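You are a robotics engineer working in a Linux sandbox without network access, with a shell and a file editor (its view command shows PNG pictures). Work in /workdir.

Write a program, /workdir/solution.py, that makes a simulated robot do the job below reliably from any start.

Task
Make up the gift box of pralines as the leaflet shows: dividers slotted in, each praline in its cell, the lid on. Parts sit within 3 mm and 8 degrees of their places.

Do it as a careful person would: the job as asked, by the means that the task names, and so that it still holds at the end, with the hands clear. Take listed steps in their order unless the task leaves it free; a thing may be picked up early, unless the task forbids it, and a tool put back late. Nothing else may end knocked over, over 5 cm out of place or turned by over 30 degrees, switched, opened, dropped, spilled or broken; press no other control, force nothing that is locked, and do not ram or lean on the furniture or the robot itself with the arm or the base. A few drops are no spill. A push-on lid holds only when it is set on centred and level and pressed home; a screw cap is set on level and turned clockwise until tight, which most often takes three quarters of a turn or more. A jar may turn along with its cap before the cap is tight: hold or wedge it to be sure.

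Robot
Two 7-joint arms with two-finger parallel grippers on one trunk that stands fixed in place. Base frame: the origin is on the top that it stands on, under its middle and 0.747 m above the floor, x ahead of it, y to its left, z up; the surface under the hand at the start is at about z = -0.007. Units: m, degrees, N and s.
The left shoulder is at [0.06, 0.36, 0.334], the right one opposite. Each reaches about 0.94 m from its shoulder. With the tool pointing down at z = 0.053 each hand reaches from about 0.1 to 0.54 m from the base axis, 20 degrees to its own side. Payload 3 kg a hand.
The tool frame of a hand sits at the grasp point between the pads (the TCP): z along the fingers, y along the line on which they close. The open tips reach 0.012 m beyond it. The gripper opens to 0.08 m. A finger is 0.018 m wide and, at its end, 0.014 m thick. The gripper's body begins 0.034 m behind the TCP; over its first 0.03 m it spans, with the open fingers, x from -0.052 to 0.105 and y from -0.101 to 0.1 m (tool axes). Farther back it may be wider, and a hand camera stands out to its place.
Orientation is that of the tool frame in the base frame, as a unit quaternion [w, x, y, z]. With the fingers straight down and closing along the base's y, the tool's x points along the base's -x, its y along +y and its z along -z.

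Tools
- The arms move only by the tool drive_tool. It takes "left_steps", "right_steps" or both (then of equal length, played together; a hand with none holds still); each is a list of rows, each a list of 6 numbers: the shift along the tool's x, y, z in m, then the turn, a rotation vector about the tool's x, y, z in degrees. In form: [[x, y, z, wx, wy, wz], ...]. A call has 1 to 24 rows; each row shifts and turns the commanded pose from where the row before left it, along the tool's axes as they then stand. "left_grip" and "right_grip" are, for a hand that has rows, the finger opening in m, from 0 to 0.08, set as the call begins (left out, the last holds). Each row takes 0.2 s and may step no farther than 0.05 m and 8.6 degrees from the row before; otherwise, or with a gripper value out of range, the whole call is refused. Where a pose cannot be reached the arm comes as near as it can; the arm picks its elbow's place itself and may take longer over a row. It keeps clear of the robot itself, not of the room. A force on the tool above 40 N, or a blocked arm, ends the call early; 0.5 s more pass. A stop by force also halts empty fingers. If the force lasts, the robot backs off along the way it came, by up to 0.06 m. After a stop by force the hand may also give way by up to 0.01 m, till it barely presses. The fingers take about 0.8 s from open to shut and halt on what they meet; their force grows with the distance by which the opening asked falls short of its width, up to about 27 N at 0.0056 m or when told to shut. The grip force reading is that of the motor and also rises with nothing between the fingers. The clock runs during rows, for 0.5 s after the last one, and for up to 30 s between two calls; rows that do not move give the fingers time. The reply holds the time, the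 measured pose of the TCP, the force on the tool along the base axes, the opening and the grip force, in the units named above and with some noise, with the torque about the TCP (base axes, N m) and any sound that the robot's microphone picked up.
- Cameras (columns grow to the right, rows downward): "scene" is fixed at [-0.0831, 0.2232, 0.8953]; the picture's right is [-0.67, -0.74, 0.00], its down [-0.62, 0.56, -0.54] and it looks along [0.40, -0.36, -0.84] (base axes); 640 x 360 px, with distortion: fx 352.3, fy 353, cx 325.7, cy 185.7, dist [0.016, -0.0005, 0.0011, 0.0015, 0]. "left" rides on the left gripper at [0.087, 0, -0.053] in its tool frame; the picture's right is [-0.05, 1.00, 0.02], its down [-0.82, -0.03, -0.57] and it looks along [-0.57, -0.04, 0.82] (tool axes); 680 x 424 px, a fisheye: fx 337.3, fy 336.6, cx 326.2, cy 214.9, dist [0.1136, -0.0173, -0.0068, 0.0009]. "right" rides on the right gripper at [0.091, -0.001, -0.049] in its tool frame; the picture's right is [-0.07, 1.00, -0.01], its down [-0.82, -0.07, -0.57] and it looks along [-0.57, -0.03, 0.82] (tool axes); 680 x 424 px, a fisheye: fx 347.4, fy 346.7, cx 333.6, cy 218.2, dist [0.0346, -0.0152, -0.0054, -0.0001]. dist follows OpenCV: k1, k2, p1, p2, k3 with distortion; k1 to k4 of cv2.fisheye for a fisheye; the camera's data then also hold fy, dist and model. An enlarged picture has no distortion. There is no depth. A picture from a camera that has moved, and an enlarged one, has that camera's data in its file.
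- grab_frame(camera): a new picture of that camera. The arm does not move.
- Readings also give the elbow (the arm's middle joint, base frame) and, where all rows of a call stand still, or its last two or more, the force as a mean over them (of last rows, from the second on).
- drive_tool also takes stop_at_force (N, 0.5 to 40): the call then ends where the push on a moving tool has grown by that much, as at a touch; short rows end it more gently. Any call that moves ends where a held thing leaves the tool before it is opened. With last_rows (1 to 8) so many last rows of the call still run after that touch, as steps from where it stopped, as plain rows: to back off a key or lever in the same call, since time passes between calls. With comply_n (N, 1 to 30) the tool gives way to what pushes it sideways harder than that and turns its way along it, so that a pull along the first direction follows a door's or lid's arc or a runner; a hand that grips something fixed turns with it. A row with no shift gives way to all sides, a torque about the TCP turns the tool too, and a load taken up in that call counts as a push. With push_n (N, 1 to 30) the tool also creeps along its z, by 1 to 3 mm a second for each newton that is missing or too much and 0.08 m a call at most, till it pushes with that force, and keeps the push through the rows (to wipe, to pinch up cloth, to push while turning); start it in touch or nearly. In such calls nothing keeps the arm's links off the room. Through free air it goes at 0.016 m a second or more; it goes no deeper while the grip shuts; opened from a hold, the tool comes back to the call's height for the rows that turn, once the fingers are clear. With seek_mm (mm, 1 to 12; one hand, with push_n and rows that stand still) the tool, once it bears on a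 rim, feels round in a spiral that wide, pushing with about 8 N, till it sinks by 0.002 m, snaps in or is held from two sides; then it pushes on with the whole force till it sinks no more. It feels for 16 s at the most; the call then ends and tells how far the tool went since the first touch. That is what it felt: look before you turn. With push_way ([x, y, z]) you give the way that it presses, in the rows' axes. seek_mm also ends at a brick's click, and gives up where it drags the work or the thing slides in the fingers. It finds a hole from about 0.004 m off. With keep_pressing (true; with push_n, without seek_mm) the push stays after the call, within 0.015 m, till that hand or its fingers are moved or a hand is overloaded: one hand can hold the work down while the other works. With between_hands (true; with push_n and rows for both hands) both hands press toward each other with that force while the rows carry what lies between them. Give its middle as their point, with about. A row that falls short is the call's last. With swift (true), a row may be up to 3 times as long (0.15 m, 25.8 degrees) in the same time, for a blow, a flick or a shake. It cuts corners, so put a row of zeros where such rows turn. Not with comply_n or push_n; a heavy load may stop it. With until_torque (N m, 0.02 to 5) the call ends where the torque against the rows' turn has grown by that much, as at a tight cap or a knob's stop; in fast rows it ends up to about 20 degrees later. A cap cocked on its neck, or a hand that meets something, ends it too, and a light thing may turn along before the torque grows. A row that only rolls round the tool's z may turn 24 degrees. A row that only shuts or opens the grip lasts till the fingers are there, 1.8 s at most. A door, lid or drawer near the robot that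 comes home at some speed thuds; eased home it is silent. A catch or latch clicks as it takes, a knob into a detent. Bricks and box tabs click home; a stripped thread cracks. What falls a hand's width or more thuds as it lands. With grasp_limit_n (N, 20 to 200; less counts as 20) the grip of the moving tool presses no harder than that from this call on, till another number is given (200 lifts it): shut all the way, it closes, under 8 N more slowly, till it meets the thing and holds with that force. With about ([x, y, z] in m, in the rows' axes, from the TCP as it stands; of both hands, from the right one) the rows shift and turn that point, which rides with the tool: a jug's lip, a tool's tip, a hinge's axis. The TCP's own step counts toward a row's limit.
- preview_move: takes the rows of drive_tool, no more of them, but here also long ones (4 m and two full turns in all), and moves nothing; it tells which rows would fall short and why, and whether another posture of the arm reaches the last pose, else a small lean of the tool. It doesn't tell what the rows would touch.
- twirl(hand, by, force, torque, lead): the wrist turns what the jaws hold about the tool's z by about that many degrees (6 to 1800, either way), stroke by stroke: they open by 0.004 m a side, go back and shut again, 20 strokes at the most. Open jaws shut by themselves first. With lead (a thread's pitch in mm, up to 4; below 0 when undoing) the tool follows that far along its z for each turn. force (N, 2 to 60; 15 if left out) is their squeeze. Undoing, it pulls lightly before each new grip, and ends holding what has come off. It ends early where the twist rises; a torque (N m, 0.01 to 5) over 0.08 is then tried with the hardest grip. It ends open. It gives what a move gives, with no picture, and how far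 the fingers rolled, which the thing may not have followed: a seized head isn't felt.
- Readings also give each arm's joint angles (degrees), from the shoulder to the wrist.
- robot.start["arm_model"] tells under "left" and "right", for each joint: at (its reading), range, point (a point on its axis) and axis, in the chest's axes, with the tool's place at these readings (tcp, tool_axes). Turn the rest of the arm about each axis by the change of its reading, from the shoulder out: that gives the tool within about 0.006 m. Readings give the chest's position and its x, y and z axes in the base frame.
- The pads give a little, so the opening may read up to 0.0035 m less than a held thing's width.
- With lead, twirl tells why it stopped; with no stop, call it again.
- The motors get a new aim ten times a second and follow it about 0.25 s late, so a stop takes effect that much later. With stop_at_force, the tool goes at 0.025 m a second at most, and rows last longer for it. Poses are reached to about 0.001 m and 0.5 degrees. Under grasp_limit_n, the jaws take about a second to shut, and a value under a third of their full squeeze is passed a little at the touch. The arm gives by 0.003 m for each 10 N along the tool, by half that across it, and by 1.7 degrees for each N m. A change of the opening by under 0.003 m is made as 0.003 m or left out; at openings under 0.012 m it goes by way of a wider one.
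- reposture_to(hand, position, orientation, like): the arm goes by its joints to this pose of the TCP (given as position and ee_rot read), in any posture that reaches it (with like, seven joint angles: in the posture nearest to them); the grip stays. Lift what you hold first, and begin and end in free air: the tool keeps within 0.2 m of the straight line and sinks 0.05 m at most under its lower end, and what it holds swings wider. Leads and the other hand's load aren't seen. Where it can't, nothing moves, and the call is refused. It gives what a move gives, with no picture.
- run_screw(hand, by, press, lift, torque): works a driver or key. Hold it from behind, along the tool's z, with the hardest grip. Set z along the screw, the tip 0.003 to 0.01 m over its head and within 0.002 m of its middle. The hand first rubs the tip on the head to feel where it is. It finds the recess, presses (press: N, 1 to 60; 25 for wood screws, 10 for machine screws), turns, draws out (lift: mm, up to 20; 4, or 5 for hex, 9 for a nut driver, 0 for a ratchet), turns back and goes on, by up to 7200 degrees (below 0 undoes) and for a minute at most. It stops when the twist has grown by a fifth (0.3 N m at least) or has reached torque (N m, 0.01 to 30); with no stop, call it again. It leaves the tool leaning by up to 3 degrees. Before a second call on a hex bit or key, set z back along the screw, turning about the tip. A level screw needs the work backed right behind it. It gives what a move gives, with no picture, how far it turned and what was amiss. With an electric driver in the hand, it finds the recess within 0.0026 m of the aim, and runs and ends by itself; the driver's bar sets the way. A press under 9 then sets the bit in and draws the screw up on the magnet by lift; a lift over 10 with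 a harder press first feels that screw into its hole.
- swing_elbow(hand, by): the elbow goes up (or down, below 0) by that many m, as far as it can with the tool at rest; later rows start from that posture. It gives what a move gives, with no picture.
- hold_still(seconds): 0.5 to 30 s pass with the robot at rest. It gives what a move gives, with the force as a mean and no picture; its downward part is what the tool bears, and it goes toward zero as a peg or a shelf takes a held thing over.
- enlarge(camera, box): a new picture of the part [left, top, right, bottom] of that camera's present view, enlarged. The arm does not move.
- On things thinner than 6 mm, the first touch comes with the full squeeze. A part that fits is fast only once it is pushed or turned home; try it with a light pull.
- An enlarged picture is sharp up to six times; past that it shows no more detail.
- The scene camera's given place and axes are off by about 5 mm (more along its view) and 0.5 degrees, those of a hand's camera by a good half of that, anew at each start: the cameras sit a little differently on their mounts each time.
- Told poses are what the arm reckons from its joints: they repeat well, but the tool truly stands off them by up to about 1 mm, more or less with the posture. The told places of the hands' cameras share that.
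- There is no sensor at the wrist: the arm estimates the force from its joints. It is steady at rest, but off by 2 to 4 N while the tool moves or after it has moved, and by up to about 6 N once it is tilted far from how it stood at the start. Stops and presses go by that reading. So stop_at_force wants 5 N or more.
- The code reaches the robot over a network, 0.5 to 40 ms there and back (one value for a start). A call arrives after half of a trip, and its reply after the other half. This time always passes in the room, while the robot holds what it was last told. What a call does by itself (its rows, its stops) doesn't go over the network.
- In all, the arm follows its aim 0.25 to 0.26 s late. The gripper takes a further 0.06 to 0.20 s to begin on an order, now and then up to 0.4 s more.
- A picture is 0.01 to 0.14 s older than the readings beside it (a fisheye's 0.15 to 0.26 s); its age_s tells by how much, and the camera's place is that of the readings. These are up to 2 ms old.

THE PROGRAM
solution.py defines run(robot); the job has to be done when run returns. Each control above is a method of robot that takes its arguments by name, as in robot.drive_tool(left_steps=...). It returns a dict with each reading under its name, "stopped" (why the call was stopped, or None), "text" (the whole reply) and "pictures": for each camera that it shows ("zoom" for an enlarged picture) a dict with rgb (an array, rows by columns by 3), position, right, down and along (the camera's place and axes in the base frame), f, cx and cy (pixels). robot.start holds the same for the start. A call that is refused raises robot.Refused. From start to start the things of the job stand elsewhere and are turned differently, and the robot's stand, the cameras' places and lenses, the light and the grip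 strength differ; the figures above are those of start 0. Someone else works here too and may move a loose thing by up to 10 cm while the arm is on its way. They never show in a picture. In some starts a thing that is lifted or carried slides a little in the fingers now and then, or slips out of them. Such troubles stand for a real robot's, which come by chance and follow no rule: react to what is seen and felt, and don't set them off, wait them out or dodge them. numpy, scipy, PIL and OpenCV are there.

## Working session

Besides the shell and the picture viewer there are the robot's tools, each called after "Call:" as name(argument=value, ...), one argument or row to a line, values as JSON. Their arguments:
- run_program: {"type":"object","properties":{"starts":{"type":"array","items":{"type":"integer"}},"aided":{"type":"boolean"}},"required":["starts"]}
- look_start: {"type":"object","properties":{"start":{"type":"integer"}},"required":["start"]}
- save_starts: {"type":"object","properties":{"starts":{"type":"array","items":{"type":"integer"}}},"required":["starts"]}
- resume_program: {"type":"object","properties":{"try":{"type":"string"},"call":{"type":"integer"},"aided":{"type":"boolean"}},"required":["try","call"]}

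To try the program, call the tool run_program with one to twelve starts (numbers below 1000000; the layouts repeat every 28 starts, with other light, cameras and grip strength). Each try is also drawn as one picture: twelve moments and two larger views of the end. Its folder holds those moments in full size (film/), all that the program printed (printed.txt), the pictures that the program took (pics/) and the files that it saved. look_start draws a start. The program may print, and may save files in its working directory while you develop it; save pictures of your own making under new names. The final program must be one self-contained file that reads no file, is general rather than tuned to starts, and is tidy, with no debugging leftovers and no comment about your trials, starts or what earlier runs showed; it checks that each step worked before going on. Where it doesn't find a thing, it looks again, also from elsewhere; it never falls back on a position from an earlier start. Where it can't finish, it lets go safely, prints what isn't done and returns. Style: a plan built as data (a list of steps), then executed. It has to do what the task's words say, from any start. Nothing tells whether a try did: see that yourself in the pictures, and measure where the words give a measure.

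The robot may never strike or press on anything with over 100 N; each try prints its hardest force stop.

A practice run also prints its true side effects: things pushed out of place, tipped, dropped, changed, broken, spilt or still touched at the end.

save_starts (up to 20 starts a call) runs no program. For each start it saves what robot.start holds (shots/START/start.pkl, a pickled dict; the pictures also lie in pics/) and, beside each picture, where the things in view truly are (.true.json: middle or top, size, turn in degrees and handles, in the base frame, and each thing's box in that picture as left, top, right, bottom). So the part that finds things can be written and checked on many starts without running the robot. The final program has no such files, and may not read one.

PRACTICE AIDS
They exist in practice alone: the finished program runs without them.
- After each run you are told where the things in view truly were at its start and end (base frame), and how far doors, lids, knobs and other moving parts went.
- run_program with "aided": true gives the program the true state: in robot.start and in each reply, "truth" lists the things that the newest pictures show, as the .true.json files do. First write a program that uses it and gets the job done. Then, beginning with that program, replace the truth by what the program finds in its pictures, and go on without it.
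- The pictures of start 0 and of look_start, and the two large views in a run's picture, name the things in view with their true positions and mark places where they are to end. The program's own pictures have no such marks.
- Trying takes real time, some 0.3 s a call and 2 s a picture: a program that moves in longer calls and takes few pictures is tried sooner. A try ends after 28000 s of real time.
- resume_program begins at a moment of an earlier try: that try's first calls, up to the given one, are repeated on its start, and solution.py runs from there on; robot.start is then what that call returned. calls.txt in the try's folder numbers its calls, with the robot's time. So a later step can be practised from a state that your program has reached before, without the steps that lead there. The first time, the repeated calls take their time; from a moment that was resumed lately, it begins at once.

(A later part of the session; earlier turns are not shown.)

```bash
cd /workdir; cat src/g_hand.py src/h_plan.py src/i_job.py | head -c 29900
```

```text
# ---------------------------------------------------------------- driving a hand

class Setback(Exception):
    """Something did not go as planned; the step is taken up again."""


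class Hand:
    def __init__(self, robot, side):
        self.robot, self.side = robot, side
        self.held = self.grasp = self.in_hand = None
        self.balked = []
        self.note(robot.start)
        self.aim = self.pose
        self.told_mount = self.mount = inverse(self.pose) @ told_camera(self.picture())

    def note(self, reply):
        w, x, y, z = reply[f"{self.side}_ee_rot"]
        self.pose = frame(reply[f"{self.side}_position"], Rotation.from_quat([x, y, z, w]).as_matrix())
        self.posture = np.array(reply[f"{self.side}_joint angles"], float)
        self.opening, self.squeeze = reply[f"{self.side}_opening"], reply[f"{self.side}_finger_force"]
        self.stopped, self.fell_short = reply["stopped"], any("out of reach" in reading for reading in reply)

    def drive(self, rows, grip=None, **options):
        if grip is not None:
            options[f"{self.side}_grip"] = float(np.clip(grip, 0, 0.08))
        self.note(self.robot.drive_tool(**{f"{self.side}_steps": np.asarray(rows, float).tolist()}, **options))

    def grip(self, opening):
        self.drive(np.zeros((1, 6)), opening)
        if self.stopped:
            self.aim = self.pose

    def pause(self):
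        self.note(self.robot.hold_still(seconds=0.5))

    def pinch(self, width):
        """Hold something frail lightly: close up to it, then shut by the jaws' smallest step."""
        for play in (0.7 * MM, 0.4 * MM, 0.1 * MM):
            self.grip(width + play)
            self.grip(self.opening - 2.35 * MM)
            if self.squeeze > 1.5:
                return
            self.grip(width + 8 * MM)

    def is_holding(self):
        return self.opening > 1.5 * MM and self.squeeze > 0.7

    def arrive(self, goal):
        """Rows go on from the commanded pose, which is known better than the measured one unless the arm fell short."""
        self.aim = self.pose if self.stopped or differ(self.pose, goal, 1.3 * MM, 0.7) else goal

    def move(self, *goals, pace=0.02, **options):
        """Go straight through poses, at most pace metres a row; with stop_at_force, a touch may end it."""
        poses = [self.aim]
        for start, goal in zip((self.aim, *goals), goals):
            step = step_of(inverse(start) @ goal)
            count = int(np.ceil(max(length(step[:3]), length(step[3:]) / 300, pace) / pace))
            poses += [start @ nudge(step * (k + 1) / count) for k in range(count)]
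        rows = [step_of(inverse(a) @ b) for a, b in zip(poses, poses[1:] + poses[-1:])]
        for some in np.array_split(rows, -(-len(rows) // 24)):
            self.drive(some, **options)
            if self.stopped or self.fell_short:
                break
        self.arrive(goals[-1])
        if self.stopped:
            if "stop_at_force" not in options:
                raise Setback(self.stopped)
        elif self.fell_short and differ(self.pose, goals[-1], 0.004, 2.5):
            self.balked.append(self.posture)
            raise Setback(f"the {self.side} hand did not get to its place")

    def travel(self, goal, room):
        """Go by the joints to a posture, or by rows where that is refused; False if there is no way."""
        way = next((way for attempt in range(6) if (way := room.path(self.posture, goal, self.load(), attempt)) is not None), None)
        if way is None:
            self.balked.append(goal)
            return False
        for q in corners_on(way):
            pose = tool_pose(self.side, q)
            x, y, z, w = Rotation.from_matrix(pose[:3, :3]).as_quat().tolist()
            try:
                self.note(self.robot.reposture_to(hand=self.side, position=pose[:3, 3].tolist(), orientation=[w, x, y, z], like=q.tolist()))
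                self.arrive(pose)
            except self.robot.Refused:
                self.move(*(tool_pose(self.side, between) for between in np.linspace(self.posture, q, 4)[1:]))
            if self.stopped:
                raise Setback(self.stopped)
        return True

    def load(self):
        """Balls that cover the fingers and what they hold, in the tool's frame."""
        balls = [(0, side * (self.opening / 2 + y), z, radius)
                 for side in (1, -1) for y, z, radius in ((0.007, 0.002, 0.011), (0.022, -0.02, 0.016))]
        if self.held is not None:
            radius = self.held.body[1, 2] / 2
            spans = [np.linspace(-half, half, 1 + int(half / 0.018)) for half in np.maximum(self.held.body[1, :2] - radius, 0)]
            balls += [(*carry(self.in_hand, (x, y, radius)), radius) for x, y in itertools.product(*spans)]
        return np.array(balls)

    def picture(self, window=None):
        if window is None:
            return self.robot.grab_frame(camera=self.side)["pictures"][self.side]
        return self.robot.enlarge(camera=self.side, box=window)["pictures"]["zoom"]

    def look(self, window=None):
        picture = self.picture(window)
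        return Shot(picture, told_camera(picture) @ inverse(self.told_mount), self.mount, self.opening)

    def look_closer(self, shot, points, margin=12):
        """An enlarged picture of the part of the present view that shows the points."""
        pixels = shot.pixels(points)
        middle, half = (pixels.max(0) + pixels.min(0)) / 2, np.ptp(pixels, axis=0) / 2 + margin
        size = np.array(shot.tones.shape[1::-1])
        low = np.clip(middle - half, 0, size - 40)
        return self.look([int(v) for v in (*low, *np.clip(middle + half, low + 40, size))])

    def calibrate(self):
        """Find where the camera truly sits from where it sees the finger pads."""
        self.grip(0.08)
        pads = pads_shape(self.opening)
        shot = self.look_closer(self.look(), carry(self.pose, pads(None)[:, :3]), 45)
        shot.screens = []
        fit = best_of(track([shot], pads, shot.tool, 1.0, [slack, slack, slack, 0.3, 0.3, 0.3, 0]) for slack in (3, 4, 6))
        if fit.score > 0.7:
            self.mount = inverse(fit.pose) @ shot.camera


# ---------------------------------------------------------------- the plan

# holds: places along the part at which it may be held, and tips: the finger tips' height on it (mm);
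# turns, seat_turns: the turns of the hand at which it is taken and put in; gape, width: the opening
# before the grip and in it; play: how far to the side and upward of its seat it may be seen (mm).
Kind = namedtuple("Kind", "body shape holds tips turns seat_turns gape width play")
KINDS = {
    "long divider": Kind(LONG, divider_shape(LONG), (-60, -80, -20, 20), 4, (0, 180), (0, 180), 0.02, 0.003, (3.5, 3)),
    "short divider": Kind(SHORT, divider_shape(SHORT), (18, -18), 4, (0, 180), (0, 180), 0.02, 0.003, (3.5, 3)),
    "lid": Kind(LID, lid_shape, (0,), 36, (90, 270), (0, 180), 0.045, 0.023, (5, 4)),
    **{flavour: Kind(PRALINE, praline_shape(flavour), (0,), 13.8, range(0, 360, 10), (45, 135, 225, 315), 0.0335, 0.0249, (2.2, 4))
       for flavour in FLAVOURS}}

# The leaflet's view from above, and the order in which it has the pralines put in.
FROM_ABOVE = (("orange", "milk", "pistachio", "cherry", "white", "dark"),
              ("dark", "white", "cherry", "pistachio", "milk", "orange"))
FILLING_ORDER = ("white", "dark", "pistachio", "cherry", "orange", "milk")

Step = namedtuple("Step", "name seat")


def make_plan():
    """The steps in the leaflet's order; a seat is (x, y, z, yaw) in the box's frame."""
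    return [Step("long divider", (0, 0, FLOOR, 0)),
            *(Step("short divider", (k * CELL, 0, FLOOR, 90)) for k in (-2, 2, -1, 1, 0)),
            *(Step(flavour, ((row.index(flavour) - 2.5) * CELL, (0.5 - k) * CELL, FLOOR, 0))
              for flavour in FILLING_ORDER for k, row in enumerate(FROM_ABOVE)),
            Step("lid", (0, 0, FLANGE[1, 2], 0))]


# ---------------------------------------------------------------- keeping track of the work

HIGH, RISE = 0.38, 0.045
REST = np.array([-35.0, -25, 0, 140, 0, 65, -35])
AHEAD, LEFT, RIGHT = (0.35, 0.08), (0.38, 0.36), (0.3, -0.25)
LOOKOUTS = (AHEAD, LEFT, RIGHT, (0.55, 0.2), (0.45, -0.4), (0.3, 0.55), (0.25, -0.5), (0.55, -0.1))


class Part:
    def __init__(self, name, pose, scale):
        self.name, self.kind, self.pose, self.body = name, KINDS[name], pose, KINDS[name].body * scale


def level(pose):
    return flat(*pose[:3, 3], yaw_of(pose))


class Bench:
    """The two hands, and where the things were last seen."""

    def __init__(self, robot):
        self.hands = [Hand(robot, side) for side in ("left", "right")]
        self.hand = self.hands[0]
        self.table, self.scale, self.tray, self.box_lost = 0.0, 1.0, RIGHT, False
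        self.box = self.rack = self.leaflet = self.stray = None
        self.loose, self.racked, self.done = [], dict.fromkeys(range(len(RACK_SEATS))), []

    def sized(self, pose):
        return frame(pose[:3, 3] * self.scale, pose[:3, :3])

    def seat(self, step):
        return self.sized(flat(*step.seat))

    def other(self, hand):
        return self.hands[hand is self.hands[0]]

    def things(self, but=None):
        """The box and the parts in and round it, but for one, as (pose, blocks)."""
        parts = [(part.pose, part.name) for part in self.loose if part is not but]
        parts += [(self.box @ self.seat(step), step.name) for step in self.done]
        things = [(pose, np.array([KINDS[name].body] + [BOW] * (name == "lid"))) for pose, name in parts]
        return [(pose, blocks * self.scale) for pose, blocks in [(self.box, BOX_SIDES), *things] if pose is not None]

    def room(self, hand, beside=None):
        """What an arm has to keep clear of; the other arm is at rest by the time it works, unless its posture is given."""
        things = [(pose, [body * self.scale]) for pose, body in ((self.box, block(131, 51, 0, 17.5)), (self.rack, BOARD)) if pose is not None]
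        if self.leaflet is not None:
            things.append((self.leaflet.pose @ LEAFLET_FACE, [LEAFLET * self.leaflet.scale * [1.02, 1.02, 35]]))
        if beside is None:
            beside = self.other(hand).posture if hand is self.hand else REST
        return Room(hand.side, beside, self.table, things + self.things(), hand.balked)

    def take_up(self, hand):
        """Work with this hand from now on; the other one goes out of the way."""
        if hand is not self.hand:
            self.hand.travel(REST, self.room(self.hand))
            self.hand = hand
        if hand.mount is hand.told_mount and hand.held is None:
            hand.calibrate()

    def handiest(self, hand, poses, rise, bias=0, beside=None):
        """The awkwardness, the posture and the number of the pose that a hand gets over most easily; bias favours the first poses."""
        room, best = self.room(hand, beside), (np.inf, None, None)
        for k, pose in enumerate(poses):
            if bias * k > best[0]:
                break
            q, cost = room.stances(pose, rise)
            cost += bias * k + length(q - hand.posture) / 100
            if cost.min(initial=np.inf) < best[0]:
                best = cost.min(), q[cost.argmin()], k
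        return best

    def go_over(self, poses, rise, bias=0):
        """Bring the hand over one of the poses, and tell its number."""
        for _ in range(4):
            _, posture, k = self.handiest(self.hand, poses, rise, bias)
            if posture is not None and self.hand.travel(posture, self.room(self.hand)):
                return k
        raise Setback(f"the {self.hand.side} hand does not get over the place")

    def send_over(self, poses, rise, bias=0):
        """The same, with whichever empty hand does it more easily."""
        costs = [np.inf if hand.held else self.handiest(hand, poses, rise, bias)[0] + (hand is not self.hand) for hand in self.hands]
        if min(costs) == np.inf:
            raise Setback("no hand gets over the place")
        self.take_up(self.hands[np.argmin(costs)])
        return self.go_over(poses, rise, bias)

    def view(self, place, distance, yaws=range(-90, 91, 30), leans=(-3, -15)):
        """A picture of a place, as a rule from nearly straight above it."""
        cameras = [flat(*place[:2], self.table, yaw) @ DOWN @ turned(1, lean) @ turned(2, 90) @ frame((0, 0.15 * distance, -distance))
                   for yaw in yaws for lean in leans]
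        self.send_over(cameras @ inverse(self.hand.mount), 0)
        self.hand.grip(0.08)
        shot = self.hand.look()
        if self.leaflet is not None:
            shot.screens.append((self.leaflet.pose @ LEAFLET_FACE, [LEAFLET * self.leaflet.scale]))
        return shot

    def views(self, places, distances=()):
        """Pictures, from high up unless distances are given: first of the given places, then all over the table."""
        for place, distance in zip(itertools.chain(places, LOOKOUTS), itertools.chain(distances, itertools.repeat(0.45))):
            try:
                yield self.view(place, distance), place
            except Setback as setback:
                print(f"A view was left out: {setback}.")

    def on_table(self, fit):
        return flat(*fit.pose[:2, 3], self.table, yaw_of(fit.pose))

    def survey(self):
        for hand in self.hands:
            hand.move(raised(hand.pose, max(HIGH - hand.pose[2, 3], 0)))
        self.take_up(self.other(self.hand))
        fits = []
        for y in (-0.17, -0.35, 0.02):
            fits.append(find_leaflet(self.view((0.56, y), 0.58, (0,), (-28, -33)), self.table - 0.005))
            if is_good(fits[-1], 0.53):
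                break
        self.leaflet = best_of(fits)
        self.find_box()
        self.find_dividers()
        self.find_lid()
        self.find_pralines()

    def find_box(self):
        """Find the box; the first time, two views of it also give the things' scale and the table's height."""
        for shot, place in self.views([] if self.box is None else [self.box[:2, 3]]):
            fit = find_flat(shot, BOX_STENCIL, box_outline, 0.012, self.table, self.scale, place, 0.25)
            if not is_good(fit, 0.35):
                continue
            heights = []
            for distance in (0.45, 0.22)[self.box is not None:]:
                shot = self.view(fit.pose[:2, 3], distance)
                shot = self.hand.look_closer(shot, carry(fit.pose, corners_of(FLANGE) * fit.scale))
                fit = track([shot], box_shape, level(fit.pose), fit.scale, [4, 4, 10, 0.4, 0.4, 1, 0])
                heights.append((shot.eye[2], (shot.eye[2] - fit.pose[2, 3]) / fit.scale))
            if not is_good(fit, 0.45):
                continue
            if self.box is None:
                self.scale, self.table = np.polyfit(*np.transpose(heights)[::-1], 1)
            about_face = self.box is not None and self.box[:3, 0] @ fit.pose[:3, 0] < 0
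            self.box, self.box_lost = self.on_table(fit) @ turned(2, 180 * about_face), False
            return
        raise Setback("the box was not found")

    def find_dividers(self):
        seats, known = list(self.racked), self.rack
        for shot, place in self.views([LEFT if known is None else known[:2, 3]]):
            scope = (place, 0.3, range(0, 360, 4)) if known is None else (known[:2, 3], 0.12, yaw_of(known) + np.arange(-32, 33, 4))
            fit = find_flat(shot, rack_stencil(seats), rack_shape(seats), 0.014, self.table, self.scale, *scope)
            if is_good(fit, 0.42):
                self.loose = [part for part in self.loose if "divider" not in part.name]
                self.rack = self.on_table(fit)
                self.racked = {k: Part("short divider" if k else "long divider", self.rack @ self.sized(RACK_SEATS[k]), self.scale) for k in seats}
                self.loose += self.racked.values()
                return
        raise Setback("the dividers were not found")

    def note_rack(self, pose):
        self.rack = level(pose)
        for k, divider in self.racked.items():
            divider.pose = level(pose @ self.sized(RACK_SEATS[k]))

    def find_lid(self):
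        for shot, place in self.views([part.pose[:2, 3] for part in self.loose if part.name == "lid"] or [LEFT]):
            fit = find_flat(shot, LID_STENCIL, lid_shape, 0.03, self.table, self.scale, place, 0.33)
            if is_good(fit, 0.7):
                self.loose = [part for part in self.loose if part.name != "lid"] + [Part("lid", self.on_table(fit), self.scale)]
                return
        raise Setback("the lid was not found")

    def find_pralines(self, needed=None):
        """Look for the pralines that are left, round the tray and, for one that is needed, all over the table."""
        flavours = [step.name for step in make_plan() if step.name in FLAVOURS and step not in self.done]
        places = (np.add(self.tray, step) for step in ((0, 0), (-0.03, 0.03), (0.05, -0.05), (0.05, 0.05)))
        sightings = []
        for count, (shot, place) in enumerate(self.views(places, (0.45, 0.3, 0.3, 0.3))):
            shot.screens.append((self.box, [block(127, 47, 0, 31) * self.scale]))
            sightings += sight_pralines(shot, self.table + TRAY_FLOOR, self.scale, place, 0.75 * (shot.eye[2] - self.table))
            found = deal_flavours(sightings, flavours)
            self.loose = [part for part in self.loose if part.name not in FLAVOURS] + [Part(name, pose, self.scale) for name, pose, _ in found]
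            self.tray = np.median([pose[:2, 3] for _, pose, _ in found] or [self.tray], 0)
            sure = [name for name, _, sureness in found if sureness > 0.52]
            if count > 0 and len(sure) == len(flavours) or count > 2 and sure and needed in [None, *sure]:
                return

    def strike_off(self, part):
        self.loose = [other for other in self.loose if other is not part]
        self.racked = {k: divider for k, divider in self.racked.items() if divider is not part}


# ---------------------------------------------------------------- taking a part and putting it in

ALONG_PADS = np.array([1, 0, 1, 0, 1, 0])
LEANS = (0, 12, -10, 22, -18, 32, 42, -26, 50)


def hold(along, tips, lean):
    """The tool's pose in the frame of a part that it holds across its length, with the finger tips at a height."""
    tool = DOWN @ turned(1, lean) @ frame((0, 0, -6 * MM))
    lowest = carry(tool, np.array([[5, 0, 12.4], [9, 0, 9.5], [-5, 0, 12.4], [-9, 0, 9.5]]) * MM)[:, 2].min()
    return frame((along, 0, tips - lowest)) @ tool


class Packer(Bench):
    def __init__(self, robot):
        super().__init__(robot)
        self.drawn = set()

    def holds(self, kind, lean):
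        return [hold(along * MM * self.scale, kind.tips * MM * self.scale, lean) for along in kind.holds]

    def finger_room(self, part, tool, others):
        """How far the open fingers stay from the pralines round a part."""
        middles = [pose[:3, 3] + [0, 0, 0.02] for pose in others if apart(pose, part.pose)[0] > 0.015]
        local = np.abs(carry(inverse(tool), np.reshape(middles, (-1, 3))))
        beyond = np.abs(local[:, :2] - [0, part.kind.gape * self.scale / 2 + 0.007]) - [0.009, 0.007]
        return length(np.maximum(beyond, 0)).min(initial=1) - 0.013 * self.scale

    def choose(self, step):
        """The handiest way to do a step: the part, the hand, its pose in the part's frame and its posture."""
        kind, seat = KINDS[step.name], self.box @ self.seat(step)
        parts = [self.stray] if self.stray else [part for part in self.loose if part.name == step.name]
        pralines = [part.pose for part in self.loose if part.name in FLAVOURS]
        pralines += [self.box @ self.seat(done) for done in self.done if done.name in FLAVOURS]
        options = sorted(((abs(lean) / 12 + 0.4 * k + 0.5 * (hand is not self.hand), hand, grasp) for hand in self.hands
                          for lean in LEANS for k, grasp in enumerate(self.holds(kind, lean))), key=lambda option: option[0])
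        least, best = np.inf, None
        for penalty, hand, grasp in options:
            if penalty + 1.5 > least:
                break
            room = self.room(hand)
            ends, end_cost = map(np.concatenate, zip(*(room.stances(seat @ turned(2, kind.turns[0] + turn) @ grasp, RISE) for turn in kind.seat_turns)))
            if penalty + end_cost.min(initial=np.inf) + 1.5 >= least:
                continue
            for part, turn in itertools.product(parts, kind.turns):
                tool = part.pose @ turned(2, turn) @ grasp
                crowding = max(0.007 - self.finger_room(part, tool, pralines), 0) / 0.002
                q, cost = room.stances(tool, RISE)
                cost += penalty + crowding ** 2 + length(q - hand.posture) / 250 + (end_cost + length(q[:, None] - ends) / 120).min(1)
                if cost.min(initial=np.inf) < least:
                    least, best = cost.min(), (part, hand, turned(2, turn) @ grasp, q[cost.argmin()])
        if best is None:
            raise Setback(f"no hand reaches both a {step.name} and its place")
        return best

    def leeway(self, pose):
        """The most room, up to what is enough, that a hand can have as it holds a short divider at a pose."""
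        kind, best = KINDS["short divider"], 0
        rooms = [Room(hand.side, REST, self.table, []) for hand in self.hands]
        for grasp, turn, room in itertools.product([grasp for lean in LEANS for grasp in self.holds(kind, lean)], kind.turns, rooms):
            if best < 0.012:
                best = room.gaps(room.stances(pose @ turned(2, turn) @ grasp, RISE)[0]).min((1, 2)).max(initial=best)
        return min(best, 0.012)

    def make_room(self, name, carrier, seats):
        """Where the rack or the box stands too near the robot, draw it away, once, by the divider held in it."""
        def merit(shift):
            return min(self.leeway(carrier @ frame((shift, 0, 0)) @ self.sized(seat)) for seat in seats) - 0.05 * abs(shift)

        if name in self.drawn or not seats or merit(0) > 0.007:
            return carrier
        self.drawn.add(name)
        shift = frame(max((0.025, -0.025, 0.04, -0.04), key=merit) * carrier[:3, 0])
        self.hand.move(shift @ self.hand.aim, pace=0.003, stop_at_force=10)
        return shift @ carrier

    def draw_tray(self):
        """Where a praline stands too near the robot, draw the tray away, once, with the finger tips on a bare spot of it."""
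        spots = np.array([part.pose[:3, 3] for part in self.loose if part.name in FLAVOURS and part is not self.stray])

        def room(shift):
            return (length(spots[:, None] + shift - FIXED_BALLS[:, :3]) - FIXED_BALLS[:, 3]).min()

        if "tray" in self.drawn or len(spots) < 4 or room(0) > (0.05 if self.hand.balked else 0.034):
            return
        self.drawn.add("tray")
        clearance, fingers = self.room(self.hand).clearance, np.mgrid[-1:1:3j, -1:1:9j, 0:1:1j].T * [0.009, 0.03, 0]
        tools = sorted((flat(*np.mean(pair, 0), yaw) @ hold(0, 0, 0) for pair in itertools.combinations(spots, 2) for yaw in range(0, 360, 30)),
                       key=lambda tool: 0.1 * length(tool[:3, 3] - spots.mean(0)) - min(clearance(carry(tool, fingers)).min(), 0.015))[:12]
        tool = tools[self.send_over(tools, RISE, 0.3)]
        self.hand.grip(0)
        self.hand.move(raised(tool, -0.004), pace=0.004, stop_at_force=6)
        self.hand.move(raised(self.hand.aim, -0.005), frame(max(rings((30, -5)), key=room)) @ self.hand.aim, pace=0.003, stop_at_force=30)
        self.hand.move(raised(self.hand.aim, RISE))
        self.find_pralines()

    def see_part(self, shot, part):
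        """Bring a loose part's pose up to date."""
        if part in self.racked.values():
            fit = track([shot], rack_shape(list(self.racked)), self.rack, self.scale, [3, 3, 1, 0.3, 0.3, 1, 0])
            if fit.score > 0.45:
                return self.note_rack(fit.pose)
        else:
            slack = [3, 3, 0.8, 0.3, 0.3, 0, 0] if part.name in FLAVOURS else [3, 3, 2, 0.3, 0.3, 1, 0]
            fit = track([shot], part.kind.shape, part.pose, self.scale, slack, self.things(part))
            if fit.score > (0.4 if part is self.stray else 0.5):
                part.pose = level(fit.pose) if tilt_of(fit.pose) < 4 else fit.pose
                return
        raise Setback(f"the {part.name} is not where it was")

    def see_held(self, shot):
        """Measure how the part lies in the hand; it can only have slid along the pads."""
        hand = self.hand
        pivot = level(hand.grasp)
        shape = moved(hand.held.kind.shape, frame(inverse(pivot)[:3, 3] / self.scale, pivot[:3, :3].T))
        hand.in_hand = nudge(step_of(hand.in_hand @ hand.grasp) * ALONG_PADS) @ inverse(hand.grasp)
        slacks = [[0.3, 0.3, 1.5, 0.1, 1, 0, 0]] if hand.held.name in FLAVOURS else [[1, 0.3, 0.7, 0.1, 0.4, 0.2, 0], [2, 0.3, 2.5, 0.1, 4, 0.2, 0]]
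        least = 0.4
        for fit in [track([shot], shape, shot.tool @ hand.in_hand @ pivot, self.scale, slack) for slack in slacks]:
            if fit.score > least:
                hand.in_hand, least = inverse(shot.tool) @ fit.pose @ inverse(pivot), fit.score + 0.12

    def see_box(self, shot, *screens):
        """Until the box is full, its short dividers help to place it lengthwise."""
        full = sum(step.name in FLAVOURS for step in self.done) == np.size(FROM_ABOVE)
        shape = divided_box_shape([step.seat for step in self.done if step.name == "short divider" and not full])
        fit = track([shot], shape, self.box, self.scale, [2, 2, 1, 0.3, 0.3, 1, 0], [*self.things()[1:], *screens])
        self.box_lost = fit.score < 0.45
        if self.box_lost:
            raise Setback("the box is not where it was")
        self.box = level(fit.pose)
        return fit.pose

    def close_on(self, part, grasp):
        hand = self.hand
        if part.name in FLAVOURS:
            hand.pinch(part.kind.width * self.scale)
        else:
            hand.grip(0)
        if not hand.is_holding():
            self.stray = part
            raise Setback(f"the fingers missed the {part.name}")
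        self.strike_off(part)
        hand.held, hand.grasp, hand.in_hand = part, grasp, inverse(hand.pose) @ part.pose

    def pick(self, step):
        if step.name in FLAVOURS and not self.stray:
            self.draw_tray()
        part, hand, grasp, posture = self.choose(step)
        self.take_up(hand)
        hand.grip(part.kind.gape * self.scale)
        if not hand.travel(posture, self.room(hand)):
            self.go_over([part.pose @ grasp], RISE)
        for rise in (RISE, 0.02):
            hand.move(raised(part.pose @ grasp, rise))
            self.see_part(hand.look(), part)
        hand.move(part.pose @ grasp, pace=0.005, stop_at_force=7)
        if apart(hand.pose, part.pose @ grasp)[0] > 0.003:
            raise Setback(f"the fingers met something over the {part.name}")
        from_rack, turn = part in self.racked.values(), turned(2, yaw_of(grasp) - part.kind.turns[0] - 180)
        part.pose = part.pose @ turn
        self.close_on(part, inverse(turn) @ grasp)
        if abs(hand.opening - part.kind.width) > 0.001 + 0.2 * part.kind.width:
            self.let_go()
            raise Setback(f"the {part.name} lay askew between the fingers")
        if from_rack and part.name == "short divider":
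            self.note_rack(self.make_room("rack", self.rack, [RACK_SEATS[k] for k in (1, 5) if k in self.racked]))
        hand.move(raised(hand.aim, RISE), pace=0.01)
        self.see_held(hand.look())

    def way_in(self, part):
        """A part's poses in its seat's frame as it goes in. A divider's near end goes in first, up to the wall."""
        rim = (RIM - FLOOR) * self.scale
        if "divider" not in part.name:
            return [frame((0, 0, rim + 0.006)), frame((0, 0, -0.001 if part.name == "lid" else 0.0012))]
        heel, up = frame((part.body[0, 0], 0, 0)), 7 if part.name == "short divider" else 3.5
        return [frame((shift * MM, 0, height)) @ heel @ turned(1, -lean) @ inverse(heel) for shift, height, lean in (
            (2.2, rim + 0.005, up), (2.2, rim - 0.005, up), (2, rim - 0.005, up), (-0.5, rim - 0.005, up),
            (-1, rim - 0.005, 0), (-0.5, -0.001, 0))]

    def put_in(self, seat):
        """Line the held part up by eye and lower it into its seat; tell how far short of it it ends."""
        hand, part = self.hand, self.hand.held
        box, way = self.box, self.way_in(part)
        for pose in (frame((0, 0, RISE)), way[0]):
            hand.move(box @ seat @ pose @ inverse(hand.in_hand), pace=0.01)
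            shot = hand.look()
            self.see_held(shot)
            box = self.see_box(shot, (shot.tool @ hand.in_hand, [part.body]))
        tools = box @ seat @ way @ inverse(hand.in_hand)
        hand.move(*tools, pace=0.002, stop_at_force=7)
        if part.name == "lid" and hand.pose[2, 3] - tools[-1][2, 3] < 0.01:
            hand.move(raised(tools[-1], -0.008), pace=0.002, stop_at_force=20)
        if not hand.is_holding():
            raise Setback(f"the {part.name} slipped out")
        return (inverse(box @ seat) @ hand.pose @ hand.in_hand)[2, 3]

    def let_go(self):
        """Open the hand and draw it up; until it is seen in its seat, the part counts as stray."""
        hand = self.hand
        if hand.held is not None:
            self.stray, hand.held = hand.held, None
            self.stray.pose = hand.pose @ hand.in_hand
            self.loose.append(self.stray)
        hand.grip(hand.opening + 0.01)
        hand.move(raised(hand.aim, RISE), pace=0.01)

    def place(self, step):
        hand, part = self.hand, self.hand.held
        seats = [self.seat(step) @ turned(2, turn) for turn in part.kind.seat_turns]
        seat = seats[self.go_over(self.box @ seats @ inverse(hand.in_hand), RISE
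```

```bash
cd /workdir; sed -n '/def place/,$p' src/i_job.py; cat dev/hook.py dev/resume.py dev/judge.py | head -c 7000
```

```text
    def place(self, step):
        hand, part = self.hand, self.hand.held
        seats = [self.seat(step) @ turned(2, turn) for turn in part.kind.seat_turns]
        seat = seats[self.go_over(self.box @ seats @ inverse(hand.in_hand), RISE)]
        if all(self.put_in(seat @ frame((x * MM, y * MM, 0))) > 0.004 for x, y in ((0, 0), (0.5, 1), (-0.5, -1))):
            raise Setback(f"the {part.name} did not go down into its place")
        if step.name == "long divider":
            self.box = self.make_room("box", self.box, [flat(x * CELL, 0, FLOOR, 90) for x in (-2, 2)])
        self.let_go()

    def check(self, step, lenience):
        """See whether the part that was let go sits in its seat, or a little off it."""
        part, seat = self.stray, self.seat(step)
        shot = self.hand.look() if step.name in FLAVOURS else self.view(carry(self.box @ seat, (0, 0.08, 0)), 0.22)
        box, screens = (self.box, []) if step.name == "lid" else (self.see_box(shot), self.things(part))
        fit = track([shot], part.kind.shape, box @ seat, self.scale, [1.5, 1.5, 0.3 if step.name in FLAVOURS else 1, 0.5, 0.5, 0.5, 0], screens)
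        off = (inverse(box @ seat) @ fit.pose)[:3, 3] / MM
        seated = np.less((length(off[:2]), off[2]), np.add(part.kind.play, lenience)).all()
        if fit.score < 0.4 or not (seated or step.name in FLAVOURS):
            raise Setback(f"the {part.name} does not sit in its place")
        part.pose = level(fit.pose)
        if seated:
            self.strike_off(part)
            self.stray = None
            self.done.append(step)
        return seated




# ======== dev hooks
import pickle, time, traceback
_DBG=open('dbg.txt','w')
_print=print
def dbg(*a): _print(*a,file=_DBG,flush=True)
def _ps(f): return 'p %s yaw %.2f tilt %s s %.4f score %.2f share %.2f'%((f.pose[:3,3]*1000).round(1),yaw_of(f.pose),np.degrees(f.pose[:2,2]).round(2),f.scale,f.score,f.share)
np.set_printoptions(suppress=True,linewidth=200,precision=4)
_track,_L=track,[None]
def _marks(shot,shape,f,screens=()):
    pc=shape(carry(inverse(f.pose),shot.eye)/f.scale); pc=pc[shot.sees(carry(f.pose,pc[:,:3]*f.scale),screens)]
    if len(pc)<8: return None
    _,st,of=Trace(shot,pc,lambda p,m=0: carry(f.pose,p*f.scale)).profiles()
    return carry(f.pose,pc[:,:3]*f.scale),(st*np.exp(-.5*(of/1.2)**2)).max(1)
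def track(shots,shape,pose,scale,slack,screens=()):
    import sys
    f=_track(shots,shape,pose,scale,slack,screens); fr=sys._getframe(1); shot=shots[-1]
    while fr.f_code.co_name in ('<genexpr>','<listcomp>','best_of','<lambda>','track_fallen'): fr=fr.f_back
    who=fr.f_code.co_name
    if not who.startswith('find_') or who in('find_box','find_stray'):
        dbg('   #%d'%(_L[0]._n-1),who,_ps(f) if who not in('see_held','check') else '%s score %.2f share %.2f'%((step_of(inverse(shot.tool if who=='see_held' else pose)@f.pose)*[1e3,1e3,1e3,1,1,1]).round(1),f.score,f.share))
        with open('fits.pkl','ab') as o: pickle.dump((_L[0]._n-1,who,pose,scale,slack,tuple(f),shot.camera,shot.tool,shot.opening,_marks(shot,shape,f,screens)),o)
    return f
def _wrap(cls,name):
    old=getattr(cls,name)
    def new(self,*a,**k):
        dbg('#%d %s %s'%(_L[0]._n,name,' '.join(x.name for x in a if isinstance(x,(Step,Part)))),'cpu %.0f'%time.process_time())
        try: r=old(self,*a,**k)
        except Setback as e:
            dbg('!! #%d %s: %s'%(_L[0]._n-1,name,e)); raise
        if name=='survey': dbg('scale %.4f table %.4f'%(self.scale,self.table),'leaflet',_ps(self.leaflet),[p.name[:2] for p in self.loose])
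        if name=='find_pralines': dbg('    #%d'%_L[0]._n,_D[0])
        if name=='make_room' and apart(r,a[1])[0]>.001: dbg('!! shifted %.3f'%apart(r,a[1])[0])
        if name=='choose': dbg('   ',r[1].side,r[0].pose[:3,3],'lean %.0f'%np.degrees(np.arcsin(r[2][2,0])),r[3].round())
        return r
    setattr(cls,name,new)
for _n in ('survey','pick','place','check','put_in','choose','recover','find_box','find_dividers','find_lid','find_pralines','right_divider','right_praline','hand_over','find_stray','set_down','make_room','draw_tray'):
    if hasattr(Job,_n): _wrap(Job,_n)
_run=globals().get('run')
def run(robot):
    _L[0]=robot=Logged(robot)
    try: _run(robot)
    except Exception as e:
        _print('END:',repr(e)[:80]); dbg(traceback.format_exc())
    for c in ('left','right','scene'): robot.grab_frame(camera=c)
    dbg('END cpu %.0f'%time.process_time())
def print(*a): dbg('PRINT #%d'%(_L[0]._n-1),*a)
_is_good=is_good
def is_good(fit,score):
    import sys
    dbg('   #%d'%(_L[0]._n-1),'good?',sys._getframe(1).f_code.co_name,_ps(fit)[:90] if fit.pose is not None else None); return _is_good(fit,score)
_deal,_D=deal_flavours,[None]
def deal_flavours(*a):
    r=_deal(*a); _D[0]=' '.join('%s%.2f'%(n[:2],s) for n,p,s in r); return r
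def resumed(robot,k):
    job=Job(robot); job.racked={}; job.find_dividers=lambda:None; fb=job.find_box
    def find_box():
        fb(); job.done=make_plan()[:k]; del job.find_box
    job.find_box=find_box; job.survey(); return job
def slip(job,step,dice,share=None):
    """carry toward the seat by rows and lose the part on the way"""
    hand=job.hand; seats=[job.seat(step)@turned(2,t) for t in hand.held.kind.seat_turns]
    _,q,_=job.handiest(hand,job.box@seats@inverse(hand.in_hand),RISE); way=job.room(hand).path(hand.posture,q,hand.load(),0)
    if way is None: way=np.array([hand.posture]*2+[q])
    k=int(np.clip(round((dice.uniform(0,1.1) if share is None else share)*len(way))-1,0,len(way)-2))
    if k: hand.travel(way[k],job.room(hand))
    d=unit(tool_pose(hand.side,way[k+1])[:3,3]-hand.pose[:3,3])*dice.uniform(.015,.035); d[2]=0; o=hand.opening
    try: hand.move(frame(-1.5*d)@hand.aim)
    except Setback: pass
    hand.drive([[*(d@hand.aim[:3,:3]),0,0,0]]*3,o+.007); hand.aim=hand.pose; hand.pause(); hand.aim=hand.pose
    dbg('!! #%d forced slip'%(_L[0]._n-1),step.name,hand.pose[:3,3],'speed %.2f'%(length(d)*5),str(hand.stopped)[:30])
"""judge.py run : last true place of every part relative to the box (aided runs)"""
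from lib import *
for run in sorted(glob.glob('runs/'+sys.argv[1]+'*')):
    L,P=load(run); last={}; s=None
    plan=make_plan()
    for n,name,kw,r in L:
        tr=r.get('truth') or []
        b=[t for t in tr if 'praline box' in t['name']]
        if b: box=b[0]; s=max(box['size'])/.2612
        if not tr or s is None: continue
        B=flat(*box['centre'][:2],box['centre'][2]-box['size'][2]/2,box['yaw'])
        if not b and not any('lid' in t['name'] for t in tr): continue
        for t in tr:
            p=carry(inverse(B),t['centre'])
            for k,st in enumerate(plan):
                if st.name.split()[0] in t['name'] and t is not box and 'praline box' not in t['name'] and (b or st.name=='lid'):
                    d=p-np.array(st.seat[:3])*s-[0,0,t['size'][2]/2]
                    if length(d[:2])<.019: last[k]=(n,d*1e3,t.get('tilt',0),(t['yaw']-box['yaw']+45)%90-45)
    print(run[5:],'scale %.3f'%s,[l.split()[1] for l in open(run+'/dbg.txt') if l.startswith('scale')],' '.join((plan[k].name[:2]+('%.1f'%length(last[k][1][:2])+('z%.0f'%last[k][1][2] if abs(last[k][1][2])>1.4 or k==18 else '')+('t%d'%last[k][2] if last[k][2] else '') if k in last else ':NONE')) for k in range(19)))
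```

Call:
run_program(
  starts=[32,46,38,31,33,41],
  aided=true,
)

```text
start 32: the program ran to its end; ended at 772 s after 604 calls; force stops 0; side effects: none; picture: runs/037_start32/film.png
truly, at the start (base frame, m): long praline box middle [0.279, 0.125, 0.008], turned -122.0 degrees; long gold divider middle [0.309, 0.434, 0.014], turned -87.0 degrees; short gold divider middle [0.231, 0.51, 0.014], turned -87.0 degrees; short gold divider middle [0.233, 0.47, 0.014], turned -87.0 degrees; short gold divider middle [0.235, 0.43, 0.014], turned -87.0 degrees; short gold divider middle [0.237, 0.391, 0.014], turned -87.0 degrees; short gold divider middle [0.239, 0.351, 0.014], turned -87.0 degrees; dark praline middle [0.311, -0.113, 0.017], turned -60.0 degrees; white praline middle [0.149, -0.143, 0.017], turned -121.0 degrees; cherry praline middle [0.219, -0.154, 0.017], turned 119.0 degrees; pistachio praline middle [0.282, -0.228, 0.017], turned 172.0 degrees; milk praline middle [0.185, -0.25, 0.017], turned -67.0 degrees; orange praline middle [0.272, -0.173, 0.017], turned 15.0 degrees; dark praline middle [0.195, -0.192, 0.017], turned 65.0 degrees; white praline middle [0.138, -0.26, 0.017], turned -72.0 degrees; cherry praline middle [0.237, -0.298, 0.017], turned 141.0 degrees
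truly, at the end (base frame, m): long praline box middle [0.277, 0.128, 0.008], turned -122.0 degrees; blue box lid middle [0.277, 0.129, 0.031], turned -122.0 degrees; divider rack middle [0.255, 0.431, 0.006], turned -87.0 degrees; steel praline tray middle [0.233, -0.17, 0.004], turned -103.0 degrees; praline box leaflet middle [0.579, -0.105, 0.13], turned -90.0 degrees

start 46: the program ran to its end; ended at 905 s after 749 calls; force stops 0; side effects: none; picture: runs/037_start46/film.png
truly, at the start (base frame, m): long praline box middle [0.181, -0.101, 0.001], turned -2.0 degrees; long gold divider middle [0.23, 0.172, 0.007], turned -88.0 degrees; short gold divider middle [0.155, 0.209, 0.007], turned -88.0 degrees; short gold divider middle [0.157, 0.17, 0.007], turned -88.0 degrees; short gold divider middle [0.158, 0.131, 0.007], turned -88.0 degrees; short gold divider middle [0.16, 0.092, 0.007], turned -88.0 degrees; dark praline middle [0.403, -0.231, 0.009], turned 1.0 degrees; white praline middle [0.331, -0.294, 0.009], turned -51.0 degrees; cherry praline middle [0.444, -0.403, 0.009], turned 36.0 degrees; pistachio praline middle [0.35, -0.231, 0.009], turned -126.0 degrees; milk praline middle [0.465, -0.364, 0.009], turned 1.0 degrees; orange praline middle [0.372, -0.311, 0.009], turned -172.0 degrees; dark praline middle [0.451, -0.317, 0.009], turned 6.0 degrees; white praline middle [0.333, -0.348, 0.009], turned 3.0 degrees; cherry praline middle [0.414, -0.351, 0.009], turned 138.0 degrees; pistachio praline middle [0.316, -0.437, 0.009], turned 3.0 degrees
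truly, at the end (base frame, m): long praline box middle [0.18, -0.111, 0.001], turned -1.0 degrees; long gold divider middle [0.181, -0.111, 0.003], turned -1.0 degrees; short gold divider middle [0.099, -0.11, 0.003], turned 179.0 degrees; blue box lid middle [0.181, -0.111, 0.024], turned 179.0 degrees; divider rack middle [0.176, 0.17, -0.001], turned -88.0 degrees; steel praline tray middle [0.396, -0.331, -0.004], turned -91.0 degrees

start 38: the program ran to its end; ended at 760 s after 616 calls; force stops 0; side effects: none; picture: runs/037_start38/film.png
truly, at the start (base frame, m): long praline box middle [0.268, 0.12, -0.001], turned -74.0 degrees; long gold divider middle [0.311, 0.505, 0.005], turned -67.0 degrees; short gold divider middle [0.218, 0.547, 0.005], turned -67.0 degrees; short gold divider middle [0.233, 0.512, 0.005], turned -67.0 degrees; short gold divider middle [0.247, 0.478, 0.005], turned -67.0 degrees; short gold divider middle [0.261, 0.444, 0.005], turned -67.0 degrees; short gold divider middle [0.275, 0.409, 0.005], turned -67.0 degrees; dark praline middle [0.286, -0.161, 0.008], turned -15.0 degrees; white praline middle [0.308, -0.102, 0.008], turned -54.0 degrees; cherry praline middle [0.213, -0.189, 0.008], turned -82.0 degrees; pistachio praline middle [0.245, -0.271, 0.008], turned -128.0 degrees; milk praline middle [0.249, -0.141, 0.008], turned -166.0 degrees; orange praline middle [0.166, -0.147, 0.008], turned -70.0 degrees; dark praline middle [0.172, -0.065, 0.008], turned -155.0 degrees; white praline middle [0.24, -0.088, 0.008], turned -120.0 degrees; cherry praline middle [0.149, -0.251, 0.008], turned 171.0 degrees
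truly, at the end (base frame, m): long praline box middle [0.261, 0.119, -0.001], turned -74.0 degrees; cherry praline middle [0.285, 0.107, 0.007], turned 56.0 degrees; blue box lid middle [0.261, 0.119, 0.021], turned -74.0 degrees; steel praline tray middle [0.233, -0.166, -0.005], turned -101.0 degrees; divider rack middle [0.264, 0.485, -0.003], turned -67.0 degrees; praline box leaflet middle [0.626, -0.091, 0.132], turned -100.0 degrees

start 31: the program ran to its end; ended at 442 s after 320 calls; force stops 0; side effects: none; picture: runs/037_start31/film.png
truly, at the start (base frame, m): long praline box middle [0.264, -0.167, 0.002], turned 92.0 degrees; long gold divider middle [0.227, 0.182, 0.008], turned -73.0 degrees; short gold divider middle [0.134, 0.237, 0.008], turned -73.0 degrees; short gold divider middle [0.145, 0.199, 0.008], turned -73.0 degrees; short gold divider middle [0.156, 0.161, 0.008], turned -73.0 degrees; short gold divider middle [0.167, 0.123, 0.008], turned -73.0 degrees; short gold divider middle [0.179, 0.085, 0.008], turned -73.0 degrees; dark praline middle [0.438, -0.534, 0.01], turned 77.0 degrees; white praline middle [0.381, -0.411, 0.01], turned 16.0 degrees; cherry praline middle [0.374, -0.509, 0.01], turned 168.0 degrees; pistachio praline middle [0.323, -0.445, 0.01], turned -180.0 degrees; milk praline middle [0.432, -0.376, 0.01], turned 89.0 degrees; orange praline middle [0.388, -0.368, 0.01], turned -101.0 degrees; dark praline middle [0.394, -0.558, 0.01], turned -66.0 degrees; white praline middle [0.459, -0.456, 0.01], turned -95.0 degrees; cherry praline middle [0.338, -0.382, 0.01], turned 134.0 degrees
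truly, at the end (base frame, m): long praline box middle [0.259, -0.166, 0.002], turned 91.0 degrees; long gold divider middle [0.259, -0.166, 0.004], turned 91.0 degrees; short gold divider middle [0.134, 0.237, 0.008], turned -73.0 degrees; short gold divider middle [0.259, -0.125, 0.004], turned -88.0 degrees; short gold divider middle [0.26, -0.208, 0.004], turned -88.0 degrees; short gold divider middle [0.258, -0.083, 0.004], turned -89.0 degrees; short gold divider middle [0.261, -0.249, 0.004], turned -88.0 degrees; dark praline middle [0.438, -0.534, 0.01], turned 77.0 degrees; white praline middle [0.381, -0.411, 0.01], turned 16.0 degrees; cherry praline middle [0.374, -0.509, 0.01], turned 168.0 degrees; pistachio praline middle [0.323, -0.445, 0.01], turned -180.0 degrees; milk praline middle [0.432, -0.376, 0.01], turned 89.0 degrees; orange praline middle [0.388, -0.368, 0.01], turned -101.0 degrees; dark praline middle [0.394, -0.558, 0.01], turned -66.0 degrees; white praline middle [0.459, -0.456, 0.01], turned -95.0 degrees; cherry praline middle [0.338, -0.382, 0.01], turned 134.0 degrees

start 33: the program ran to its end; ended at 892 s after 737 calls; force stops 0; side effects: none; picture: runs/037_start33/film.png
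truly, at the start (base frame, m): long praline box middle [0.308, -0.118, 0.003], turned -137.0 degrees; long gold divider middle [0.233, 0.187, 0.009], turned -57.0 degrees; short gold divider middle [0.126, 0.213, 0.008], turned -57.0 degrees; short gold divider middle [0.148, 0.179, 0.008], turned -57.0 degrees; short gold divider middle [0.17, 0.146, 0.008], turned -57.0 degrees; short gold divider middle [0.192, 0.113, 0.008], turned -57.0 degrees; short gold divider middle [0.214, 0.079, 0.008], turned -57.0 degrees; dark praline middle [0.33, -0.42, 0.011], turned 135.0 degrees; white praline middle [0.418, -0.506, 0.011], turned 94.0 degrees; cherry praline middle [0.427, -0.37, 0.011], turned 163.0 degrees; pistachio praline middle [0.394, -0.296, 0.011], turned -20.0 degrees; milk praline middle [0.363, -0.5, 0.011], turned -117.0 degrees; orange praline middle [0.481, -0.361, 0.011], turned 34.0 degrees; dark praline middle [0.46, -0.307, 0.011], turned -51.0 degrees; white praline middle [0.469, -0.469, 0.011], turned -34.0 degrees; cherry praline middle [0.402, -0.413, 0.011], turned 53.0 degrees
truly, at the end (base frame, m): long praline box middle [0.309, -0.118, 0.003], turned -138.0 degrees; long gold divider middle [0.309, -0.119, 0.005], turned 42.0 degrees; short gold divider middle [0.312, -0.122, 0.012], turned -139.0 degrees; short gold divider middle [0.34, -0.09, 0.004], turned -137.0 degrees; short gold divider middle [0.278, -0.147, 0.004], turned -138.0 degrees; short gold divider middle [0.371, -0.062, 0.004], turned -138.0 degrees; short gold divider middle [0.248, -0.175, 0.004], turned 42.0 degrees; dark praline middle [0.244, -0.205, 0.011], turned 123.0 degrees; white praline middle [0.277, -0.177, 0.011], turned 151.0 degrees; cherry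 praline middle [0.427, -0.37, 0.011], turned 163.0 degrees; pistachio praline middle [0.279, -0.115, 0.011], turned 96.0 degrees; milk praline middle [0.363, -0.5, 0.011], turned -117.0 degrees; orange praline middle [0.481, -0.361, 0.011], turned 34.0 degrees; dark praline middle [0.373, -0.033, 0.011], turned -3.0 degrees; white praline middle [0.342, -0.061, 0.011], turned 44.0 degrees; cherry praline middle [0.402, -0.413, 0.011], turned 53.0 degrees

start 41: the program ran to its end; ended at 934 s after 705 calls; force stops 0; side effects: none; picture: runs/037_start41/film.png
truly, at the start (base frame, m): long praline box middle [0.218, 0.16, 0.007], turned -48.0 degrees; long gold divider middle [0.465, 0.434, 0.012], turned -100.0 degrees; short gold divider middle [0.41, 0.519, 0.012], turned -100.0 degrees; short gold divider middle [0.403, 0.483, 0.012], turned -100.0 degrees; short gold divider middle [0.397, 0.446, 0.012], turned -100.0 degrees; short gold divider middle [0.39, 0.41, 0.012], turned -100.0 degrees; short gold divider middle [0.384, 0.374, 0.012], turned -100.0 degrees; dark praline middle [0.174, -0.203, 0.015], turned -36.0 degrees; white praline middle [0.063, -0.163, 0.015], turned 123.0 degrees; cherry praline middle [0.147, -0.237, 0.015], turned -123.0 degrees; pistachio praline middle [0.238, -0.074, 0.015], turned -16.0 degrees; milk praline middle [0.105, -0.166, 0.015], turned -7.0 degrees; orange praline middle [0.084, -0.086, 0.015], turned -137.0 degrees; dark praline middle [0.14, -0.127, 0.015], turned -37.0 degrees; white praline middle [0.167, -0.075, 0.015], turned -155.0 degrees; cherry praline middle [0.049, -0.214, 0.015], turned 20.0 degrees
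truly, at the end (base frame, m): long praline box middle [0.242, 0.144, 0.007], turned -49.0 degrees; short gold divider middle [0.191, 0.202, 0.009], turned -48.0 degrees; blue box lid middle [0.243, 0.144, 0.028], turned -49.0 degrees; steel praline tray middle [0.136, -0.143, 0.003], turned -116.0 degrees; praline box leaflet middle [0.413, -0.153, 0.13], turned -121.0 degrees; divider rack middle [0.415, 0.443, 0.005], turned -100.0 degrees
```

```bash
cd /workdir; python dev/judge.py 037 | head -c 2500; for r in runs/037*; do echo $r; grep -E '^!!|^END|Traceback' $r/dbg.txt | cut -c1-130 | awk '!s[$2]++' | head -14; done | head -c 5000
```

```text
037_start31 scale 1.041 ['1.0381'] lo0.0 sh0.6 sh0.5 sh0.4 sh1.0 sh:NONE wh:NONE wh:NONE da:NONE da:NONE pi:NONE pi:NONE ch:NONE ch:NONE or:NONE or:NONE mi:NONE mi:NONE li:NONE
037_start32 scale 1.045 ['1.0413'] lo1.0 sh1.0 sh0.7 sh0.5 sh0.6 sh0.0 wh1.5 wh2.0 da1.0 da2.7 pi0.7 pi:NONE ch1.4 ch1.9 or1.2 or:NONE mi1.0 mi:NONE li1.0z0
037_start33 scale 1.049 ['1.0501'] lo1.0 sh0.4 sh1.6 sh0.2 sh0.9 sh5.0z7t9 wh1.5 wh0.8 da1.6 da0.8 pi:NONE pi1.5 ch:NONE ch:NONE or:NONE or:NONE mi:NONE mi:NONE li:NONE
037_start38 scale 0.976 ['0.9738'] lo0.0 sh0.5 sh0.5 sh0.5 sh0.6 sh0.0 wh0.9 wh1.3 da1.8 da1.4 pi0.4 pi:NONE ch1.4 ch2.9 or0.3 or:NONE mi:NONE mi0.5 li0.0z1
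037_start41 scale 0.972 ['0.9704'] lo0.0 sh0.7 sh0.3 sh0.6 sh0.6 sh0.0 wh0.3 wh1.2 da3.6 da0.6 pi:NONE pi3.1 ch2.6 ch0.6 or0.9 or:NONE mi1.6 mi:NONE li1.0z0
037_start46 scale 1.026 ['1.0274'] lo1.0 sh1.2 sh1.1 sh1.3 sh1.0 sh1.4 wh1.2 wh2.0 da2.7 da1.0 pi1.5 pi2.4 ch2.8 ch1.5 or1.8 or:NONE mi2.3 mi:NONE li1.0z1
runs/037_start31
!! #183 pick: the right hand did not get to its place
!! #207 pick: the left hand did not get to its place
!! #226 pick: the left hand did not get to its place
!! #241 pick: the right hand did not get to its place
!! #255 pick: the right hand did not get to its place
!! #277 pick: the left hand did not get to its place
!! #295 pick: the left hand did not get to its place
!! #312 pick: the left hand did not get to its place
END cpu 72
runs/037_start32
END cpu 100
runs/037_start33
!! #75 check: the long divider does not sit in its place
!! shifted 0.040
!! #384 place: the pistachio did not go down into its place
!! #402 place: the pistachio did not go down into its place
!! #485 place: the pistachio did not go down into its place
!! #503 place: the pistachio did not go down into its place
!! #571 place: the pistachio did not go down into its place
!! #589 place: the pistachio did not go down into its place
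!! #640 place: the pistachio did not go down into its place
!! #658 place: the pistachio did not go down into its place
!! #707 place: the pistachio did not go down into its place
!! #725 place: the pistachio did not go down into its place
END cpu 89
runs/037_start38
!! #432 place: stopped (left hand): the held thing left the tool; the commanded pose is now the measured one
!! #435 place: stopped (left hand): the held thing left the tool; the commanded pose is now the measured one
END cpu 108
runs/037_start41
!! shifted 0.025
!! #119 place: stopped (left hand): the held thing left the tool; the commanded pose is now the measured one
END cpu 157
runs/037_start46
!! #109 check: the box is not where it was
!! #165 check: the box is not where it was
!! #591 pick: the orange is not where it was
END cpu 109
```

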